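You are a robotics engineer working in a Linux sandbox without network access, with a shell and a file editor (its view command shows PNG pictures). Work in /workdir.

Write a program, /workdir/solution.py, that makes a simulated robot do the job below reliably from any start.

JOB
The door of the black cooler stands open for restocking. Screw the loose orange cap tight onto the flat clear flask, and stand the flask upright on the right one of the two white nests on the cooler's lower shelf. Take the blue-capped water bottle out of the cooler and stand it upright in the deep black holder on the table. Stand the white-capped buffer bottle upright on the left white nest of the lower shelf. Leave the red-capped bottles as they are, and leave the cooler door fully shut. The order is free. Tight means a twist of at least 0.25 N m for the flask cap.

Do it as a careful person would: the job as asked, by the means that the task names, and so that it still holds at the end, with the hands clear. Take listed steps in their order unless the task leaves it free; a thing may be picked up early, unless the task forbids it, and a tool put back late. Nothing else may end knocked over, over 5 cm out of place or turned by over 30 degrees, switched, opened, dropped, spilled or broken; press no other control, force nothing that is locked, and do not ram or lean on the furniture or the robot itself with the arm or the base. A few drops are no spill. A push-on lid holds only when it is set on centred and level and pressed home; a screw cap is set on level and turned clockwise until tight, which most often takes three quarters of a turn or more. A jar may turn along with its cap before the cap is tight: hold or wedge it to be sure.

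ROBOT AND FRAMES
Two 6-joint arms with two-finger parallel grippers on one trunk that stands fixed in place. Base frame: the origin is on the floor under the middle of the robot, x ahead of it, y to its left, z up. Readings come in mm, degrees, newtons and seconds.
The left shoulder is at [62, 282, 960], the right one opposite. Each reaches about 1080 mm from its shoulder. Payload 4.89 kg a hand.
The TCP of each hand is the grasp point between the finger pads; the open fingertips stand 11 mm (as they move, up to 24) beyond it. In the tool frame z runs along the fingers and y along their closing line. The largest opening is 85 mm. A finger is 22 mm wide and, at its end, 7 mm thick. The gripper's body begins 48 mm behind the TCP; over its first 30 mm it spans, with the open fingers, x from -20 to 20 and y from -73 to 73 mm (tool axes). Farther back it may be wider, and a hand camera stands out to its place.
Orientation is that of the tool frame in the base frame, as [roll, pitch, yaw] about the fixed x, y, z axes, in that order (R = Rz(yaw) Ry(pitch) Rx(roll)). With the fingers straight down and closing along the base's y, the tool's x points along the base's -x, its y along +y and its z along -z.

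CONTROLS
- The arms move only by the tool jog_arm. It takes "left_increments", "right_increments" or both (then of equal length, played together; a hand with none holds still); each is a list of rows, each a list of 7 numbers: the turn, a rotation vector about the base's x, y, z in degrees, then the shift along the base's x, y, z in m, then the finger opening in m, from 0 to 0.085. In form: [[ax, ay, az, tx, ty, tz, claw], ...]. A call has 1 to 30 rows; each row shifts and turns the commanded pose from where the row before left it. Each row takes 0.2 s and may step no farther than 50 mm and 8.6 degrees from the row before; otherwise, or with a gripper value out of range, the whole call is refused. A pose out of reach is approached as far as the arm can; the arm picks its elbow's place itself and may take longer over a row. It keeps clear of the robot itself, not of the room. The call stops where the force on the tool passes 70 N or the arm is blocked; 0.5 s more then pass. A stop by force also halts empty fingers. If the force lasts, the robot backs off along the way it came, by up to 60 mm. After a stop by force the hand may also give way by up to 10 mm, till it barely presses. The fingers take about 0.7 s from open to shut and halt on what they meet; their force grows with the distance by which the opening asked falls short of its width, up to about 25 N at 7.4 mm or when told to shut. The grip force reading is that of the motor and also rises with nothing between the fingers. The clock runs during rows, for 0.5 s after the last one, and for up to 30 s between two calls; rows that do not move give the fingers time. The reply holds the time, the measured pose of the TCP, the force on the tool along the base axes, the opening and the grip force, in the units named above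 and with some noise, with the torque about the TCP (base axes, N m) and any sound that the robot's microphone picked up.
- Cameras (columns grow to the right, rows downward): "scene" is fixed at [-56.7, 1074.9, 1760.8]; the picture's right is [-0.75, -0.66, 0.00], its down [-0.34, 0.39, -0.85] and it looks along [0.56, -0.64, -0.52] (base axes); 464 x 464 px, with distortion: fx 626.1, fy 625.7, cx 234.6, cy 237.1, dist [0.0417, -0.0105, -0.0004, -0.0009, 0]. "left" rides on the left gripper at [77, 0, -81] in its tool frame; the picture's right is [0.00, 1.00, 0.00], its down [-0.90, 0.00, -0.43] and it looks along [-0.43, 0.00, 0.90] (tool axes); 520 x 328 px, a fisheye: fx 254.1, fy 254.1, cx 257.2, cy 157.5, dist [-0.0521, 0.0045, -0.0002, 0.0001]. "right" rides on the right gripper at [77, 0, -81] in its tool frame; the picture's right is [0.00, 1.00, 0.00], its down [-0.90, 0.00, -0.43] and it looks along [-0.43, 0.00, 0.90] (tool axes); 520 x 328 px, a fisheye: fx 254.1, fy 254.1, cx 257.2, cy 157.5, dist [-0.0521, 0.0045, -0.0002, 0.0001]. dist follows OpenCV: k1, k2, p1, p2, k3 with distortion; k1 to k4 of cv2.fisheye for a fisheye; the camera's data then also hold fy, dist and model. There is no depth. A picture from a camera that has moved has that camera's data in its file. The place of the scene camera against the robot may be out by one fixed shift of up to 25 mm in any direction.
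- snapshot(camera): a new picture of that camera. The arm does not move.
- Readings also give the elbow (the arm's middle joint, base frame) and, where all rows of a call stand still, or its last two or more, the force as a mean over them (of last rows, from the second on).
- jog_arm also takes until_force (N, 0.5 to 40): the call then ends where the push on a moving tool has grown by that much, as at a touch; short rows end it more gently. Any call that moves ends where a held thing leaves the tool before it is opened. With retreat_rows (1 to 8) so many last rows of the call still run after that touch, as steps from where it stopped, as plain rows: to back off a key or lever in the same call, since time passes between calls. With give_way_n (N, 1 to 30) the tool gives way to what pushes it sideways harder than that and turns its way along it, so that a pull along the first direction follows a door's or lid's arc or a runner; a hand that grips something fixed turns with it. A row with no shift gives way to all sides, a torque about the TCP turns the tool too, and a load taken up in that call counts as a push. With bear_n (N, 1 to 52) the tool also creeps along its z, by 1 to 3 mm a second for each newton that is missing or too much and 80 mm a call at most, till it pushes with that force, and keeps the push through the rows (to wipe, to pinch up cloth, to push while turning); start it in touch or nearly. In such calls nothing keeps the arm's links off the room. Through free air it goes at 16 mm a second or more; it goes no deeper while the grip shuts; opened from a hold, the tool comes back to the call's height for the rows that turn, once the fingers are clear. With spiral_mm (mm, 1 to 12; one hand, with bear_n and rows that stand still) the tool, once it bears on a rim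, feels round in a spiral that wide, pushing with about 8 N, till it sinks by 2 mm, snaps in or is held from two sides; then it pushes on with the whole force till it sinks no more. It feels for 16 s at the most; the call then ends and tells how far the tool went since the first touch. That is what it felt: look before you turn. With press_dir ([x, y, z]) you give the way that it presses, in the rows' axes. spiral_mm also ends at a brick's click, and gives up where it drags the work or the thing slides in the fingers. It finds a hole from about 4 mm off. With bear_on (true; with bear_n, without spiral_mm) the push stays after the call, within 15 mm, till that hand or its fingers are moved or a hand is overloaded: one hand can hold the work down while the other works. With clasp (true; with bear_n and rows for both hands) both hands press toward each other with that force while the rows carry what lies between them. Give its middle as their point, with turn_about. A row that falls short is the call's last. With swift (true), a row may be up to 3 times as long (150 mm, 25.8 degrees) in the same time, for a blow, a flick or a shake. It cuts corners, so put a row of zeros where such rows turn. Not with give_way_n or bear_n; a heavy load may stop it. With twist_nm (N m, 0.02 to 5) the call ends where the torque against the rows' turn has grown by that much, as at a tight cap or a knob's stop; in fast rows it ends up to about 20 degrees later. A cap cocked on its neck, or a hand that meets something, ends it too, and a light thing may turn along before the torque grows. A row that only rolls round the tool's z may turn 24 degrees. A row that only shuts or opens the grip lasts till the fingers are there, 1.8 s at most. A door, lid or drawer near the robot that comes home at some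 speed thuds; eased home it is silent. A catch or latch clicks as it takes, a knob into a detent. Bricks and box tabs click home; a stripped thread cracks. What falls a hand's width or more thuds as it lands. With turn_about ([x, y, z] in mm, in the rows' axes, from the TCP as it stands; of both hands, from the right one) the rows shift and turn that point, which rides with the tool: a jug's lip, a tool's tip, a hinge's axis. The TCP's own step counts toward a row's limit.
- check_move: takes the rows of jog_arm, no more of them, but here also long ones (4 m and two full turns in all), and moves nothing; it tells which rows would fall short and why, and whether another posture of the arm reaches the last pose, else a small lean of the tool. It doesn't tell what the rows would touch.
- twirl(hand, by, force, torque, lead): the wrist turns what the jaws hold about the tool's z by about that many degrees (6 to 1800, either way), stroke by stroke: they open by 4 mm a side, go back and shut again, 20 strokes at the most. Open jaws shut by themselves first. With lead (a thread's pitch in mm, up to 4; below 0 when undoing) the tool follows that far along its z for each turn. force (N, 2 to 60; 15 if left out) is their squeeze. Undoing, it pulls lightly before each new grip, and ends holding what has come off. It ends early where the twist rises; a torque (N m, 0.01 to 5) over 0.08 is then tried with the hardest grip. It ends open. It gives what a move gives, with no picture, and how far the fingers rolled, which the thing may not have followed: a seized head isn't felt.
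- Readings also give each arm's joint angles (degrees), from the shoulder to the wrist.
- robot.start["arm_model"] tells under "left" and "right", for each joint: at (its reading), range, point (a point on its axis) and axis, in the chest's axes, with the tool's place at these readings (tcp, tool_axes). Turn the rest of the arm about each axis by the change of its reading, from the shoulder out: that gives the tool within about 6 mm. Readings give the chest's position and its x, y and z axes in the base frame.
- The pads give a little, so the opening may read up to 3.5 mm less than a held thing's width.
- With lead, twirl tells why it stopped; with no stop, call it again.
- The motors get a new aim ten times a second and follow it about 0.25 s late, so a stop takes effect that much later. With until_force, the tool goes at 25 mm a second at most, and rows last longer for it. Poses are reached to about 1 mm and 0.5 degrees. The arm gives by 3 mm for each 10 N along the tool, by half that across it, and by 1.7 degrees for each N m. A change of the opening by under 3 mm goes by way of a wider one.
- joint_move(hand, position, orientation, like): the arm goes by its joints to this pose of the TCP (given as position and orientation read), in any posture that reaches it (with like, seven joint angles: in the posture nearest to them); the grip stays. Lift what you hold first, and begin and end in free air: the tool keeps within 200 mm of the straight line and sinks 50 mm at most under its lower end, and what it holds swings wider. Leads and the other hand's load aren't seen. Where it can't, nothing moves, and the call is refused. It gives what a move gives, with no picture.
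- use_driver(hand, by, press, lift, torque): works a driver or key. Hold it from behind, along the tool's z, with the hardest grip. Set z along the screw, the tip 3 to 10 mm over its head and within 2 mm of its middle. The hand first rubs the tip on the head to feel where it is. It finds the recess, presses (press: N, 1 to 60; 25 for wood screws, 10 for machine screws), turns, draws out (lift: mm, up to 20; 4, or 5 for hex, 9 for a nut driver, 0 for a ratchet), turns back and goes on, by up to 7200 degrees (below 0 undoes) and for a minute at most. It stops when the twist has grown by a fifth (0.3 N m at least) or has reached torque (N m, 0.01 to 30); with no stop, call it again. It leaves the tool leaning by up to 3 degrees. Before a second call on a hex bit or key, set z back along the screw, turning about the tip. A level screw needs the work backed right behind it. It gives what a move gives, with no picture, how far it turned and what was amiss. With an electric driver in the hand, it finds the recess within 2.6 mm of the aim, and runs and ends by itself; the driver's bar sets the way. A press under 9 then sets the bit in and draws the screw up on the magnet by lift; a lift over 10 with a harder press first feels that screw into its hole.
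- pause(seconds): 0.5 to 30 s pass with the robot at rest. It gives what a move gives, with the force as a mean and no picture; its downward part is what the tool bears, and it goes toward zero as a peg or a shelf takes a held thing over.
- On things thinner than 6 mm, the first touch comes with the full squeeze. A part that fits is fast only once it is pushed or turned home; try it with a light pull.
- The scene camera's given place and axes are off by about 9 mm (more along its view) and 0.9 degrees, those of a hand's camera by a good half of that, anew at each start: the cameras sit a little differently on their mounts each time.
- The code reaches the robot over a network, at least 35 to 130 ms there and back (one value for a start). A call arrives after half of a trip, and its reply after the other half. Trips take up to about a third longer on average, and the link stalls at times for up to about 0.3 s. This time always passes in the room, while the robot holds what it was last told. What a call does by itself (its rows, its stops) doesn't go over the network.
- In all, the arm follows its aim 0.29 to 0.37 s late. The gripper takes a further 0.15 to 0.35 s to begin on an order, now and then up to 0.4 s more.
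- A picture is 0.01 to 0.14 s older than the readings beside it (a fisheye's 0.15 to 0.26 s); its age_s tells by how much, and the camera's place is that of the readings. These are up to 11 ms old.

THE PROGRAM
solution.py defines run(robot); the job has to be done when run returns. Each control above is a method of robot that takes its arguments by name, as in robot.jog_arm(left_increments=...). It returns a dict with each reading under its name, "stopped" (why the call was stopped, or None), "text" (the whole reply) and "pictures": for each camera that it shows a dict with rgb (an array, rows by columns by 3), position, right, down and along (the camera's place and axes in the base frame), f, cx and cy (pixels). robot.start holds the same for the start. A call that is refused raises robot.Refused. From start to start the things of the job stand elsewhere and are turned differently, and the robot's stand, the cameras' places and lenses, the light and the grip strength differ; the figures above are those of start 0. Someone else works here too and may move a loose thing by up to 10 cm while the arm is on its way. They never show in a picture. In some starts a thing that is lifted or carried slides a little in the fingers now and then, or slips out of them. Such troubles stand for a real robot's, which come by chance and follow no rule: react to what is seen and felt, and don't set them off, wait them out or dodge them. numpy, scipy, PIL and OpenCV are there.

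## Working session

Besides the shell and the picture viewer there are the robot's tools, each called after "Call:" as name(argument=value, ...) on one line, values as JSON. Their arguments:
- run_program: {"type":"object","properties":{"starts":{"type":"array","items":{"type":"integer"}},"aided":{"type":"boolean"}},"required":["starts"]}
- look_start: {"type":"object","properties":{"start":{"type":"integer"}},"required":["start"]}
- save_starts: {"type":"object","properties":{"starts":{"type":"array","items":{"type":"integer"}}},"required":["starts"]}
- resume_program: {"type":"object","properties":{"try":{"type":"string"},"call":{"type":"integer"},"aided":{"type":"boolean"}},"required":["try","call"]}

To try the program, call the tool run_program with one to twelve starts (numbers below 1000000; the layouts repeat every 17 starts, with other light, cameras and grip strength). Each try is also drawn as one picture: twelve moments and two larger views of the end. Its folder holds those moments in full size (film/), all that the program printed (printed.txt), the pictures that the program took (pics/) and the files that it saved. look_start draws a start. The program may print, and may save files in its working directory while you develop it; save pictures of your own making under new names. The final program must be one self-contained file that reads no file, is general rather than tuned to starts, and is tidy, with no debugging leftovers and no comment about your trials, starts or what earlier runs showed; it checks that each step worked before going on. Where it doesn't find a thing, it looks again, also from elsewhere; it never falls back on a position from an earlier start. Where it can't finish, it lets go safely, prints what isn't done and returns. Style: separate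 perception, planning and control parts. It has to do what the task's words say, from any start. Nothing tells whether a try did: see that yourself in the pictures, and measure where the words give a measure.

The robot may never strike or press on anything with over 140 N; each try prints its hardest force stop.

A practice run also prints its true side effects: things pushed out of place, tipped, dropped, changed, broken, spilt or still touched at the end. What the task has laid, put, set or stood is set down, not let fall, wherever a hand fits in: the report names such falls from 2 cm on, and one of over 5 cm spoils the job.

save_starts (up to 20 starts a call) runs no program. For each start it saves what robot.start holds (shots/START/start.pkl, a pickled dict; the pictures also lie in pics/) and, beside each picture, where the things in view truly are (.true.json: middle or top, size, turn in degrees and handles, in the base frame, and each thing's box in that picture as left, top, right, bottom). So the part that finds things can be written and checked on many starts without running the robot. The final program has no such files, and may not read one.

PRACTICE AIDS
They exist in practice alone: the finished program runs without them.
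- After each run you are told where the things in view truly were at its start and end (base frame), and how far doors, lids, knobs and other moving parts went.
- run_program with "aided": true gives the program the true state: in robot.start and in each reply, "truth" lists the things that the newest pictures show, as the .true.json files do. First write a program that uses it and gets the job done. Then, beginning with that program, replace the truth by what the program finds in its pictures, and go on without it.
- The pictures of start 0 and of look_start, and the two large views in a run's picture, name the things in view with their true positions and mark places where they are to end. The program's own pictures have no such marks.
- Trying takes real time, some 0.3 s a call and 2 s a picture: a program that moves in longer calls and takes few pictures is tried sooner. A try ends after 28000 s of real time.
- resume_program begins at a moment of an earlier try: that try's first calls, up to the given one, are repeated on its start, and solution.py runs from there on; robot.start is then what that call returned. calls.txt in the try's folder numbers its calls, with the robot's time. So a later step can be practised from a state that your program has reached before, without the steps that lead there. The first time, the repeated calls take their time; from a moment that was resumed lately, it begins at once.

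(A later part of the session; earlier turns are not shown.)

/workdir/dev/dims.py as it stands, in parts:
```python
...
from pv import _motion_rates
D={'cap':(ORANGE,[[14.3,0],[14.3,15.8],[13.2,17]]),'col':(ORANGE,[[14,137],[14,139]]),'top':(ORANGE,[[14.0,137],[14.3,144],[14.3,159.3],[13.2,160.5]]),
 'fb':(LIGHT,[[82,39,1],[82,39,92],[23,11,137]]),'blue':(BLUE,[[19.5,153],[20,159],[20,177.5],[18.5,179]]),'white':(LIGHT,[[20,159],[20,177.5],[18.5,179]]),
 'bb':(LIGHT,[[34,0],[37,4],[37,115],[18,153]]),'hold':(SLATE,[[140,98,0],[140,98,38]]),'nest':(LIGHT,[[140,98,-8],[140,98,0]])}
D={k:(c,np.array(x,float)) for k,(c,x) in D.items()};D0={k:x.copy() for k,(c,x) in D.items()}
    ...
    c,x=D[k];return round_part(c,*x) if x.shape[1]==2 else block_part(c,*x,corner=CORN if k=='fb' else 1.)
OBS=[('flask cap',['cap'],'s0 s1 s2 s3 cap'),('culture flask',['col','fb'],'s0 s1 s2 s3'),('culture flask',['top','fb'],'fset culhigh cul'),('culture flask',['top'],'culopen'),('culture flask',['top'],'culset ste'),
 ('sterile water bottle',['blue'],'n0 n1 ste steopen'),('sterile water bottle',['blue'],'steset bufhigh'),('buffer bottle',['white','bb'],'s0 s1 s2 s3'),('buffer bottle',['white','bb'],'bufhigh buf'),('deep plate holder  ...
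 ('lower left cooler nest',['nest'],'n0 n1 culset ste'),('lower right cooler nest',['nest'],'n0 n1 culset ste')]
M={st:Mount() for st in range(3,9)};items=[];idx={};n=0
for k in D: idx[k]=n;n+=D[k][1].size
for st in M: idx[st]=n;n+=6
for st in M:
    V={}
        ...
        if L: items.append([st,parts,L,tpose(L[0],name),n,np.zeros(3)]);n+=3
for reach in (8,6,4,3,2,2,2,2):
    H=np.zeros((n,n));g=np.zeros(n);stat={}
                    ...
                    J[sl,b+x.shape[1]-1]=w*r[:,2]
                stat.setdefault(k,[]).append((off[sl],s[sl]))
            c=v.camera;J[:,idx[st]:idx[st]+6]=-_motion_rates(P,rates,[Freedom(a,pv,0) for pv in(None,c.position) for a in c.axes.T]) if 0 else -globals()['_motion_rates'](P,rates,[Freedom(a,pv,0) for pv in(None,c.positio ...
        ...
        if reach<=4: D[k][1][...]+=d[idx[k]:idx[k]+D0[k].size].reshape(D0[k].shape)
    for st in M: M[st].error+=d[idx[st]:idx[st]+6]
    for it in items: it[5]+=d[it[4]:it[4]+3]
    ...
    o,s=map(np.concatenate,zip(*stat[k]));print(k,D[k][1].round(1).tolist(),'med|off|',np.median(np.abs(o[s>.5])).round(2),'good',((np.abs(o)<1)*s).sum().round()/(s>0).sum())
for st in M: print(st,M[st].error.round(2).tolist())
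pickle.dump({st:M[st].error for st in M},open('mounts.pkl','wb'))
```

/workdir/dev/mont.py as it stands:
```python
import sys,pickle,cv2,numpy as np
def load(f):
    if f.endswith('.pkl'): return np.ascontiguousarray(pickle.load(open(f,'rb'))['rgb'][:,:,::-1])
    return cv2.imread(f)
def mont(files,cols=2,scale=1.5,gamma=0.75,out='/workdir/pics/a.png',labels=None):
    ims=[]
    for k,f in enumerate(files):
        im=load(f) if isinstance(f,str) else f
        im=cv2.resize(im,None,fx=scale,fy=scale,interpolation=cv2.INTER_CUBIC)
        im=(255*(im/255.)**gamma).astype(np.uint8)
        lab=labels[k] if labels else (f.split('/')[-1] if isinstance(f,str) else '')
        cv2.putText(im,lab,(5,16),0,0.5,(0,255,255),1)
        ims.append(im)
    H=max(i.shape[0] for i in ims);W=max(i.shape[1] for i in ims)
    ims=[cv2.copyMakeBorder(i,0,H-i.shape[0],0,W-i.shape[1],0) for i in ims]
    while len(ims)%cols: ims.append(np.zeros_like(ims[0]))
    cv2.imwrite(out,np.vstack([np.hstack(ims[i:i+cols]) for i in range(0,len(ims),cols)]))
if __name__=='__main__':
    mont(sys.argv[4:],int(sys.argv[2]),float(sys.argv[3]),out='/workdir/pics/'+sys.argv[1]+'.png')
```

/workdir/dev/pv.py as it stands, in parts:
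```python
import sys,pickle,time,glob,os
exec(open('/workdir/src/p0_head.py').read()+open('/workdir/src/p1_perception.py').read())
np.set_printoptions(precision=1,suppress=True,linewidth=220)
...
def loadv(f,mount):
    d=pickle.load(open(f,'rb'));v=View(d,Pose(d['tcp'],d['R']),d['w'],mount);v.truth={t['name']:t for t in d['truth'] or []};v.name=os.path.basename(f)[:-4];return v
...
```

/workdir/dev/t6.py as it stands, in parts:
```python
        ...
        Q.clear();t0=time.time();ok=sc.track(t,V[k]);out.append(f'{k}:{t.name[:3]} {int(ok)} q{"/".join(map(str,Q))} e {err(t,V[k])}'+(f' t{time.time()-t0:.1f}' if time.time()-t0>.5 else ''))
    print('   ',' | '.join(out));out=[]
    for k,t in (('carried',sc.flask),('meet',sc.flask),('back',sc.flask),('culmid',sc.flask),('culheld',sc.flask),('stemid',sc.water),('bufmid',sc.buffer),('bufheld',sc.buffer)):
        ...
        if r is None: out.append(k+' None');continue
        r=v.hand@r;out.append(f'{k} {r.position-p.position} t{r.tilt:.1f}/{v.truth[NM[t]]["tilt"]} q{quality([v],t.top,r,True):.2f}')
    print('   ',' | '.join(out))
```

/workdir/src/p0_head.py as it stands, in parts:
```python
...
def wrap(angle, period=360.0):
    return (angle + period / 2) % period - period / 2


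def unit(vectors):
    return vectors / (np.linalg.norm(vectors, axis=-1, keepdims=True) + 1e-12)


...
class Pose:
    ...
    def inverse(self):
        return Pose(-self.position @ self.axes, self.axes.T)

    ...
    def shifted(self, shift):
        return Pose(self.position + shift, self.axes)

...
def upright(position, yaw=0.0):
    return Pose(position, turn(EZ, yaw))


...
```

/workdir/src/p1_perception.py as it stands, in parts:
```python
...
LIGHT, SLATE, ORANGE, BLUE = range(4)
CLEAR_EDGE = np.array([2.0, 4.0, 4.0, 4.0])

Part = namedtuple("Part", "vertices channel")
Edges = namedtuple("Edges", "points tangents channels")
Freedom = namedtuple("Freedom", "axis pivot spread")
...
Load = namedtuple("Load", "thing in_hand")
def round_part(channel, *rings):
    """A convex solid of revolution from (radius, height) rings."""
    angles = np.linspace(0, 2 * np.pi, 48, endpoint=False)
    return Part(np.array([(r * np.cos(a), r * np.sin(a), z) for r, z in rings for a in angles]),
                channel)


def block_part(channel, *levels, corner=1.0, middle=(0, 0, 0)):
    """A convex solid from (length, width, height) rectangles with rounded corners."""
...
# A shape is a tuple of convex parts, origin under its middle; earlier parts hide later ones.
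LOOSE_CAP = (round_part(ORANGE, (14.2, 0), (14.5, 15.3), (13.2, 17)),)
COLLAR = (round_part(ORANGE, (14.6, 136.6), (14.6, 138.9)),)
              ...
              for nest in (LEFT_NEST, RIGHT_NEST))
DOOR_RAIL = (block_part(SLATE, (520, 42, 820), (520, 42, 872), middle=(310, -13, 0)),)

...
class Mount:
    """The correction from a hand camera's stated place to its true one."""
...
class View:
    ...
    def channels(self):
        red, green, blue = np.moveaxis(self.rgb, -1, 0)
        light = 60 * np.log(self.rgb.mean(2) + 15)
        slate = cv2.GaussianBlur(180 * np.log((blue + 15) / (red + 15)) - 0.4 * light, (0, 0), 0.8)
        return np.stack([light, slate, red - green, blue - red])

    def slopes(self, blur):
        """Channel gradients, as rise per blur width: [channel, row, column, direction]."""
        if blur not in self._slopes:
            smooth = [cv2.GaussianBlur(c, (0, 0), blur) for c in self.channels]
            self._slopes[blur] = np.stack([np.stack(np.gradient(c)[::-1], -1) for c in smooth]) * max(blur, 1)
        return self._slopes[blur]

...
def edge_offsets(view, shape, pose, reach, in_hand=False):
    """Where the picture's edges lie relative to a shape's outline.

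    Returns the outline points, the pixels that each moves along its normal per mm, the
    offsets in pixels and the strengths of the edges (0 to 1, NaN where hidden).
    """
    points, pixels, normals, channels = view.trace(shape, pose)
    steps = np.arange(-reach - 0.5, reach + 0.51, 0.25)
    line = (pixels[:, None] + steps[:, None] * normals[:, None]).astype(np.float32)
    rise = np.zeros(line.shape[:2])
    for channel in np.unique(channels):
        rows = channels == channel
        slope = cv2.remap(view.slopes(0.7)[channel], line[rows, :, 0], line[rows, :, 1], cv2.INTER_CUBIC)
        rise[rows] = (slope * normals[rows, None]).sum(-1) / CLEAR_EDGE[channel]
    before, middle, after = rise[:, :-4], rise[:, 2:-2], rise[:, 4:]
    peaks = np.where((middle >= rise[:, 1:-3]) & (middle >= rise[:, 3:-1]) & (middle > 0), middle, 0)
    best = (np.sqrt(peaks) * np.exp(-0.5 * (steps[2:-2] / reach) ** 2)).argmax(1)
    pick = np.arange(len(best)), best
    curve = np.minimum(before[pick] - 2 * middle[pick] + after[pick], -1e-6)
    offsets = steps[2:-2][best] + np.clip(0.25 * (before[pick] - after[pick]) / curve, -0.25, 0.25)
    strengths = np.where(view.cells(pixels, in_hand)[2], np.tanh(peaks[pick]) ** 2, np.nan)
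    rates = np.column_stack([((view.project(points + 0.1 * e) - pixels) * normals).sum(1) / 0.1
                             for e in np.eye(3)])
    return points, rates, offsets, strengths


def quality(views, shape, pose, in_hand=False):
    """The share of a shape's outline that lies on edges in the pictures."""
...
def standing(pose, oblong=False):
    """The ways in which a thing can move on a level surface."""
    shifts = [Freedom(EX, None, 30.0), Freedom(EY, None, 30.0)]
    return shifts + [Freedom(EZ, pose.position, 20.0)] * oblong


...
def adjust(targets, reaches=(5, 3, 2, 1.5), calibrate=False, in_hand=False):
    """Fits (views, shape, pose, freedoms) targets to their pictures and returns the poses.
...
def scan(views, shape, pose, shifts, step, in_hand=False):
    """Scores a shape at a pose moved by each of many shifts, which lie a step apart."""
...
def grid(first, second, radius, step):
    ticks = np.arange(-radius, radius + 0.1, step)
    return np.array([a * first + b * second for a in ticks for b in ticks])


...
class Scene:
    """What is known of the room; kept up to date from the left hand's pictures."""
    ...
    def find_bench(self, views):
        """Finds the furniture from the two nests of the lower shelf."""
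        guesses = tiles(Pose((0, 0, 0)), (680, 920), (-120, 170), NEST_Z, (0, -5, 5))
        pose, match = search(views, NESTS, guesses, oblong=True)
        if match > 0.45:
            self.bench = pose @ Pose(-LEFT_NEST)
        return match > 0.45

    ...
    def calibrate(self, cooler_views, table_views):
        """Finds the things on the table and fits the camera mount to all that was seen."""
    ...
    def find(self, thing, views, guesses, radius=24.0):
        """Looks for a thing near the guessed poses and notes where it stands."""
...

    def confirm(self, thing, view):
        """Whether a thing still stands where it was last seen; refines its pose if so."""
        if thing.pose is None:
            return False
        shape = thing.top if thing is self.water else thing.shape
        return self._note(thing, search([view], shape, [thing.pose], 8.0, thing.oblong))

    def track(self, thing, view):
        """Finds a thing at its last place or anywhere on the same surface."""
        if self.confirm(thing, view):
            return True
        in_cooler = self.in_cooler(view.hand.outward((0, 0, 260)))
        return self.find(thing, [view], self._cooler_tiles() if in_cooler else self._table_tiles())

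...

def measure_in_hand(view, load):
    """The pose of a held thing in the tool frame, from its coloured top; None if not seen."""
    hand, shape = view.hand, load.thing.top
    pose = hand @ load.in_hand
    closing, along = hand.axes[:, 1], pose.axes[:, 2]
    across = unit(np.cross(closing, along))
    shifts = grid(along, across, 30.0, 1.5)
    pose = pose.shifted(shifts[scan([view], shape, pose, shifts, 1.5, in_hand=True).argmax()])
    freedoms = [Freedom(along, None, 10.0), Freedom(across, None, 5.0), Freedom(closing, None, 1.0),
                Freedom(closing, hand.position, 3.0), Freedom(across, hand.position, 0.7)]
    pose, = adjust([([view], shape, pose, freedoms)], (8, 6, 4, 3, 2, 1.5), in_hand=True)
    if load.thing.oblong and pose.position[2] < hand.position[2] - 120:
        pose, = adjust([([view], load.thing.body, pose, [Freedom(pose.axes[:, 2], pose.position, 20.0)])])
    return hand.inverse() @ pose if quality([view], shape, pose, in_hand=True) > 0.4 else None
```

View /workdir/pics/a.png

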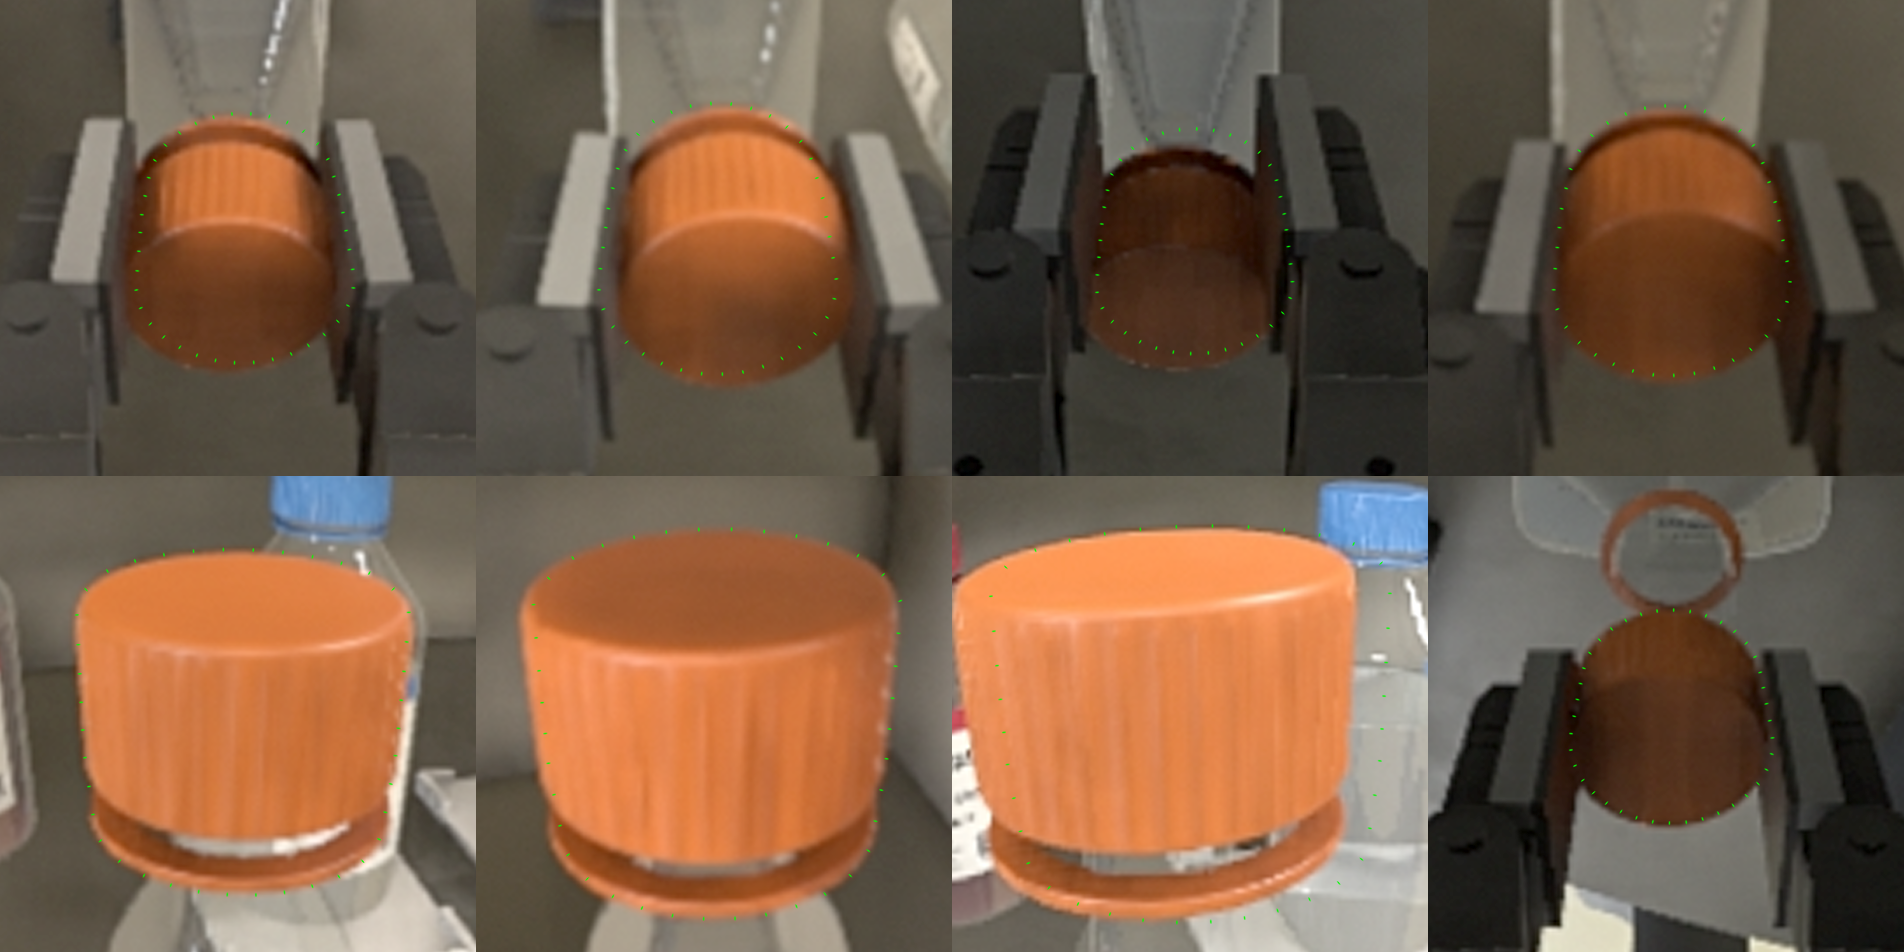

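```bash
cd /workdir/src; python3 - <<'E'
s=open('p1_perception.py').read()
a=s.index('        red, green, blue = np.moveaxis(self.rgb, -1, 0)');b=s.index('    def slopes')
s=s[:a]+'''        light = 60 * np.log(self.rgb.mean(2) + 15)
        blueness = 180 * np.log((self.rgb[..., 2] + 15) / (self.rgb[..., 0] + 15))
        slate = cv2.GaussianBlur(blueness - 0.4 * light, (0, 0), 0.8)
        red, green, blue = np.moveaxis(25 * np.sqrt(self.rgb + 5), -1, 0)
        orange = np.minimum(red - green, np.maximum(3 * (green - blue), 0) + 10)
        return np.stack([light, slate, orange, blue - red])

'''+s[b:]
a=s.index('    def confirm(');b=s.index('    def track(')
s=s[:a]+'''    def confirm(self, thing, view):
        """Whether a thing still stands where it was last seen; refines its pose if so."""
        return thing.pose is not None and self.find(thing, [view], [thing.pose], 8.0)

'''+s[b:]
open('p1_perception.py','w').write(s)
E
cd ../dev; cat > mk_mounts.py <<'E'
from pv import *
MM={}
for st in range(3,9):
    m=Mount();V={k:loadv(f'../runs/016_start{st}/{k}.pkl',m) for k in 'n0 n1 s0 s1 s2 s3'.split()}
    S=[V[k] for k in ('s0','s1','s2','s3')];N=[V['n0'],V['n1']];sc=Scene();sc.find_bench(N[:1]);sc.calibrate(N,S);MM[st]=m.error;print(st,m.error.round(2).tolist())
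pickle.dump(MM,open('mounts0.pkl','wb'))
E
python3 mk_mounts.py; python3 - <<'E'
s=open('dims.py').read()
s=s.replace("items=[];idx={};n=0","items=[];idx={};n=0\nfor st,e in pickle.load(open('mounts0.pkl','rb')).items(): M[st].error=e.copy()")
s=s.replace("for reach in (8,6,4,3,2,2,2,2):","for reach in (4,4,3,3,2,2,2,2):")
s=s.replace("'top':(ORANGE,[[14.0,137],[14.3,144],[14.3,159.3],[13.2,160.5]])","'top':(ORANGE,[[14.2,136.6],[14.5,144],[14.4,158],[13.3,159.2]])").replace("[[14,137],[14,139]]","[[14.4,136.6],[14.4,139]]").replace("[[82,39,1],[82,39,92],[23,11,137]]","[[82,39,1],[82,39,92],[23,18.1,133]]").replace("[140,98,38]","[140,98,32]").replace("[37,115]","[37,120]").replace("[140,98,-8]","[140,98,-6]")
s=s.replace("'fset culhigh cul'),","'fset culhigh cul'),('buffer bottle',['white'],'bufopen'),")
open('dims.py','w').write(s)
E
python3 dims.py 9
```

```text
3 [0.89, 2.02, -6.92, -0.18, 0.16, 0.18]
4 [3.23, 1.59, -2.4, -0.17, 0.23, -0.12]
5 [-1.92, 0.73, -3.99, -0.11, -0.5, -0.4]
6 [6.06, 1.51, 11.96, -0.39, 0.46, 0.39]
7 [0.99, -5.62, 2.22, -0.08, 0.18, 0.0]
8 [-3.32, 4.57, 4.97, 0.09, -0.14, -0.11]
cap [[14.6, 0.3], [15.3, 15.3], [13.2, 17.0]] med|off| 0.26 good 0.9415204678362573
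col [[14.6, 136.6], [14.8, 138.9]] med|off| 0.35 good 0.9112627986348123
top [[14.1, 136.3], [14.7, 144.2], [14.6, 156.9], [13.8, 158.6]] med|off| 0.35 good 0.9168126094570929
fb [[81.8, 38.4, 0.4], [82.1, 39.4, 91.8], [25.9, 10.9, 131.8]] med|off| 0.33 good 0.9312741312741313
blue [[19.8, 153.3], [20.3, 159.2], [20.4, 176.9], [19.4, 178.6]] med|off| 0.33 good 0.9081908190819082
white [[20.4, 158.9], [20.3, 177.9], [18.9, 178.6]] med|off| 0.35 good 0.8374628344895937
bb [[34.0, 0.0], [37.0, 3.7], [37.0, 121.1], [17.8, 152.9]] med|off| 0.3 good 0.8657635467980296
hold [[139.8, 97.5, 1.0], [140.8, 95.9, 31.6]] med|off| 0.42 good 0.7231920199501247
nest [[141.5, 98.2, -5.5], [139.2, 99.4, -0.9]] med|off| 0.31 good 0.8170643528561099
3 [0.4, 2.36, -7.22, -0.17, 0.21, 0.11]
4 [3.18, 2.14, -3.27, -0.14, 0.16, -0.1]
5 [-3.47, 1.29, -4.28, -0.04, -0.2, -0.39]
6 [4.84, 1.47, 11.45, -0.41, 0.72, 0.45]
7 [0.98, -6.14, 1.77, -0.2, 0.2, -0.14]
8 [-4.19, 5.12, 4.0, 0.14, 0.06, -0.23]
```

```bash
cd /workdir/dev; python3 - <<'E'
s=open('dims.py').read()
s=s.replace("for st in M: idx[st]=n;n+=6","for st in M: idx[st]=n;n+=6\nib=n;n+=4;BI=np.zeros(4)")
s=s.replace("                stat.setdefault","                J[sl,ib+D[k][0]]=-1;off[sl]+=BI[D[k][0]]\n                stat.setdefault")
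s=s.replace("    for st in M: M[st].error+=d","    if reach<=4: BI+=d[ib:ib+4]\n    for st in M: M[st].error+=d")
s=s.replace("for st in M: print(st,M[st].error.round(2).tolist())","print(BI.round(2).tolist())")
open('dims.py','w').write(s)
E
python3 dims.py 9
```

```text
cap [[14.2, 0.6], [14.9, 15.2], [13.2, 17.0]] med|off| 0.25 good 0.9590984974958264
col [[14.4, 136.8], [14.5, 138.6]] med|off| 0.32 good 0.9204545454545454
top [[13.9, 136.4], [14.5, 144.3], [14.4, 156.9], [13.7, 158.4]] med|off| 0.37 good 0.9049694856146469
fb [[81.0, 37.7, 0.7], [81.3, 38.7, 91.6], [25.4, 10.6, 131.0]] med|off| 0.31 good 0.9330254041570438
blue [[19.7, 153.5], [20.2, 159.2], [20.3, 176.8], [19.2, 178.5]] med|off| 0.33 good 0.8905829596412556
white [[20.1, 159.0], [20.1, 177.2], [19.2, 178.5]] med|off| 0.34 good 0.8306772908366534
bb [[34.2, 0.1], [36.5, 4.0], [36.6, 121.0], [17.4, 152.6]] med|off| 0.29 good 0.8784119106699751
hold [[139.6, 97.5, 1.0], [140.9, 95.9, 31.4]] med|off| 0.43 good 0.7253433208489388
nest [[140.8, 97.0, -5.1], [139.0, 98.7, -1.5]] med|off| 0.3 good 0.8131313131313131
[0.35, 0.01, 0.31, 0.2]
```

```bash
cd /workdir/src; python3 - <<'E'
s=open('p1_perception.py').read()
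a=s.index('LOOSE_CAP = ');b=s.index('DOOR_RAIL = ')
s=s[:a]+'''LOOSE_CAP = (round_part(ORANGE, (14.3, 0.3), (14.7, 15.2), (13.4, 17)),)
COLLAR = (round_part(ORANGE, (14.3, 136.8), (14.4, 138.6)),)
SEATED_TOP = (round_part(ORANGE, (13.9, 136.5), (14.5, 147), (14.4, 160.3), (13.7, 161.8)),)
SCREWED_TOP = (round_part(ORANGE, (13.9, 136.5), (14.5, 144), (14.4, 157.1), (13.7, 158.6)),)
FLASK_BODY = block_part(LIGHT, (81.2, 37.8, 0.7), (81.4, 38.8, 91.6), (25, 10.5, 131), corner=9.0)
BOTTLE_CAP_RINGS = ((20.1, 159.1), (20.2, 177), (19.2, 178.5))
BLUE_TOP = (round_part(BLUE, (19.7, 153.5), *BOTTLE_CAP_RINGS),)
WHITE_TOP = (round_part(LIGHT, *BOTTLE_CAP_RINGS),)
BOTTLE_BODY = round_part(LIGHT, (34.2, 0), (36.6, 4), (36.6, 121), (17.5, 152.6))
HOLDER = (block_part(SLATE, (139.2, 97, 1), (140.2, 95.5, 31.4)),)
NESTS = tuple(block_part(LIGHT, (140.8, 97.2, -5.2), (139.2, 98.7, -1.4), middle=nest - LEFT_NEST)
              for nest in (LEFT_NEST, RIGHT_NEST))
'''+s[b:]
s=s.replace("CLEAR_EDGE = np.array([2.0, 4.0, 4.0, 4.0])\n","CLEAR_EDGE = np.array([2.0, 4.0, 4.0, 4.0])\nEDGE_BLEED = 0.3  # pixels by which blur widens an outline\n")
s=s.replace("    offsets = steps[2:-2][best] + np.clip(0.25 * (before[pick] - after[pick]) / curve, -0.25, 0.25)\n","    between = np.clip(0.25 * (before[pick] - after[pick]) / curve, -0.25, 0.25)\n    offsets = steps[2:-2][best] + between + EDGE_BLEED\n")
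a=s.index('def measure_in_hand')
s=s[:a]+'''def measure_in_hand(view, load):
    """The pose of a held thing in the tool frame, from its coloured top; None if not seen."""
    hand, top = view.hand, load.thing.top
    expected = hand @ load.in_hand
    closing, along = hand.axes[:, 1], expected.axes[:, 2]
    across = unit(np.cross(closing, along))
    freedoms = [Freedom(along, None, 10.0), Freedom(across, None, 5.0), Freedom(closing, None, 1.0),
                Freedom(closing, hand.position, 1.5), Freedom(across, hand.position, 0.5)]
    shifts = grid(along, across, 39.0, 1.5)
    likeliest = expected.shifted(shifts[scan([view], top, expected, shifts, 1.5, in_hand=True).argmax()])
    poses = [adjust([([view], top, guess, freedoms)], (10, 7, 5, 3, 2, 1.5), in_hand=True)[0]
             for guess in (expected, likeliest)]
    qualities = [quality([view], top, pose, in_hand=True) for pose in poses]
    if max(qualities) < 0.45:
        return None
    return hand.inverse() @ poses[int(qualities[1] > qualities[0] + 0.03)]


def measure_hanging_yaw(view, load):
    """The flask's pose in the tool frame, with its turn about the cap that the fingers hold."""
    pose = view.hand @ load.in_hand
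    axis, body = pose.axes[:, 2], load.thing.body
    turned = [pose.turned(axis, angle, pose.position) for angle in range(-90, 90, 3)]
    pose = max(turned, key=lambda guess: scan([view], body, guess, np.zeros((1, 3)), 3.0)[0])
    freedoms = standing(pose, oblong=True)
    fitted, = adjust([([view], body, pose, freedoms)])
    if quality([view], body, fitted) < 0.4:
        return None
    return view.hand.inverse() @ pose.turned(axis, wrap(fitted.yaw - pose.yaw), pose.position)


'''
open('p1_perception.py','w').write(s)
E
cd ../dev; python3 - <<'E'
s=open('t6.py').read()
s=s.replace("    print('   ',' | '.join(out));out=[]","    print('   ',' | '.join(o for o in out if ' 0 q' in o or 'culset' in o or 'fset' in o or 'bla' in o));out=[]")
s=s.replace("        r=v.hand@r;","        if k in('carried','back'):\n            r2=measure_hanging_yaw(v,Load(t,r@upright((0,0,0),25)));out.append('yaw '+(f'{wrap((v.hand@r2).yaw-p.yaw,180):.1f}' if r2 else 'None'))\n        r=v.hand@r;")
open('t6.py','w').write(s)
E
python3 t6.py 3 5 6 7 8
```

```text
3 True True True 66.0 True 0.7 0.63 0.99 0.95 0.95 0.81 0.69 0.78 0.96 t 6.2 ['-0.5 0.1', '-0.4 -0.1 y-0.1', '-0.9 0.0', '-0.7 0.9', '0.3 0.4 y-0.1']
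    fset:fla 1 q0.93/0.94 e -0.1 -0.4 y-0.5 | culset:fla 1 q0.01/0.97/0.75 e -1.4 -0.4 y-0.7 | steset:bla 0 q0.35/0.36/0.36 e 0.3 0.4 y-0.1 t3.1 | buf:bla 0 q0.02/0.31/0.44 e 0.3 0.4 y-0.1 t3.0 | bufset:buf 1 q0.0/0.84 e -1.7 -0.4
    yaw -0.2 | carried [ 5.3 -1.  -3. ] t0.2/1 q0.71 | meet [-0.8  2.1  4.2] t0.1/0 q0.71 | yaw -0.9 | back [ 2.  -1.6  1.6] t0.1/2 q0.68 | culmid [-2.2  0.4  1.7] t0.0/1 q0.96 | culheld [-3.   0.5  1.7] t0.1/1 q0.94 | stemid [-2.3 -0.5  1.3] t0.4/0 q0.98 | bufmid [-0.7 -0.1  1.1] t0.2/0 q0.96 | bufheld [-1.2  0.   1.3] t0.3/0 q0.98
5 True True True 66.0 True 0.71 0.61 0.98 0.94 0.95 0.83 0.7 0.77 0.98 t 5.6 ['0.5 -1.1', '0.2 -1.2 y-0.3', '1.1 -0.9', '0.6 -0.4', '0.3 -0.4 y-0.4']
    fset:fla 1 q0.94/0.95 e -0.1 -0.8 y-0.6 | culset:fla 1 q0.0/0.97/0.74 e -2.2 -0.1 y-0.5 | steset:bla 1 q0.39/0.39/0.5 e -21.0 21.4 y90.0 t3.0 | buf:bla 1 q0.34/0.34/0.61 e 0.2 -0.5 y-0.5 t3.1
    yaw -1.0 | carried [ 0.3 -1.5  0.8] t0.1/0 q0.81 | meet [0.2 1.  4.4] t0.0/0 q0.78 | yaw -0.3 | back [ 2.4 -0.1 -0. ] t0.2/1 q0.74 | culmid [-0.7 -0.1  0.7] t0.3/0 q0.94 | culheld [-0.7 -0.2 -0. ] t0.4/0 q0.94 | stemid [-1.8 -0.7  1. ] t0.7/1 q0.97
6 True True True 66.0 True 0.69 0.51 0.99 0.87 0.91 0.75 0.66 0.7 0.98 t 5.6 ['0.1 -1.4', '-0.0 -1.5 y-0.5', '0.4 -1.4', '-0.2 -0.7', '-0.1 -1.0 y-0.2']
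    fset:fla 1 q0.96/0.96 e -0.1 -1.2 y0.2 | culset:fla 1 q0.0/0.77/0.68 e -0.7 -1.3 y-0.1 | steset:bla 1 q0.39/0.39/0.46 e -22.0 -22.9 y89.7 t3.1 | buf:bla 1 q0.35/0.35/0.6 e -0.6 -1.9 y-0.0 t3.5 | bufset:buf 1 q0.0/0.78 e -0.3 -1.8
    yaw 0.3 | carried [-1.6 -1.4  2.2] t0.1/1 q0.85 | meet [-0.5  1.6  4. ] t0.0/0 q0.79 | yaw 1.0 | back [ 0.2 -0.9  0.1] t0.2/0 q0.90 | culmid [-1.1 -0.2  5.1] t0.3/0 q0.50 | culheld [-2.9  0.2  0.1] t0.6/0 q0.91 | stemid [-2.4 -0.7  0.2] t0.7/1 q0.91 | bufmid [-0.2 -1.1  0.4] t0.1/0 q0.95 | bufheld [ 1.  -1.1  0.1] t0.6/0 q0.98
7 True True True 66.0 True 0.67 0.57 0.97 0.94 0.95 0.81 0.72 0.77 0.97 t 6.4 ['-0.6 -0.4', '-1.0 -0.3 y-1.0', '-0.2 -0.5', '0.0 0.1', '-0.9 0.6 y-0.3']
    fset:fla 1 q0.95/0.95 e -0.6 -0.2 y-0.8 | culset:fla 1 q0.0/0.98/0.74 e -3.5 0.9 y-0.3 | steset:bla 0 q0.38/0.37/0.34 e -0.9 0.6 y-0.3 t3.4 | buf:bla 1 q0.47 e -3.4 1.3 y-0.6
    yaw -0.5 | carried [-1.1 -0.2  2.4] t0.0/0 q0.90 | meet [-0.4  1.8  3.5] t0.1/0 q0.89 | yaw -0.1 | back [-0.1  0.7 -0.2] t0.2/1 q0.91 | culmid [-1.   0.4 -0.3] t0.1/0 q0.94 | culheld [-2.9  0.8  0.7] t0.6/1 q0.93 | stemid [-3.1 -0.3  0.3] t0.8/0 q0.96
8 True True True 66.0 True 0.74 0.55 0.98 0.86 0.89 0.78 0.69 0.77 0.97 t 5.9 ['-0.0 -0.2', '-0.8 -0.1 y-0.5', '-1.4 -0.8', '-0.1 -0.2', '-0.3 0.7 y-0.4']
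    fset:fla 1 q0.92/0.93 e -1.1 -0.1 y-0.0 | culset:fla 1 q0.0/0.97/0.67 e -2.7 0.6 y-0.7 | steset:bla 1 q0.48 e -0.0 1.0 y0.5 | buf:bla 0 q0.12/0.18/0.18 e -0.0 1.0 y0.5 t3.7 | bufset:buf 1 q0.02/0.81 e -3.2 -0.2
    yaw -0.8 | carried [-1.   2.1  2.7] t0.1/2 q0.78 | meet [2.1 0.5 4.7] t0.1/2 q0.77 | yaw -0.6 | back [ 1.3  0.2 -0.5] t0.1/1 q0.76 | culmid [-2.   0.5  0.7] t0.4/0 q0.89 | culheld [-1.3  0.2 -0.3] t0.2/0 q0.94 | stemid [-1.2 -0.5  0.8] t0.4/0 q0.96 | bufmid [ 1.5 -0.6  0.4] t0.4/0 q0.96 | bufheld [ 1.  -0.8  0.5] t0.3/0 q0.98
```

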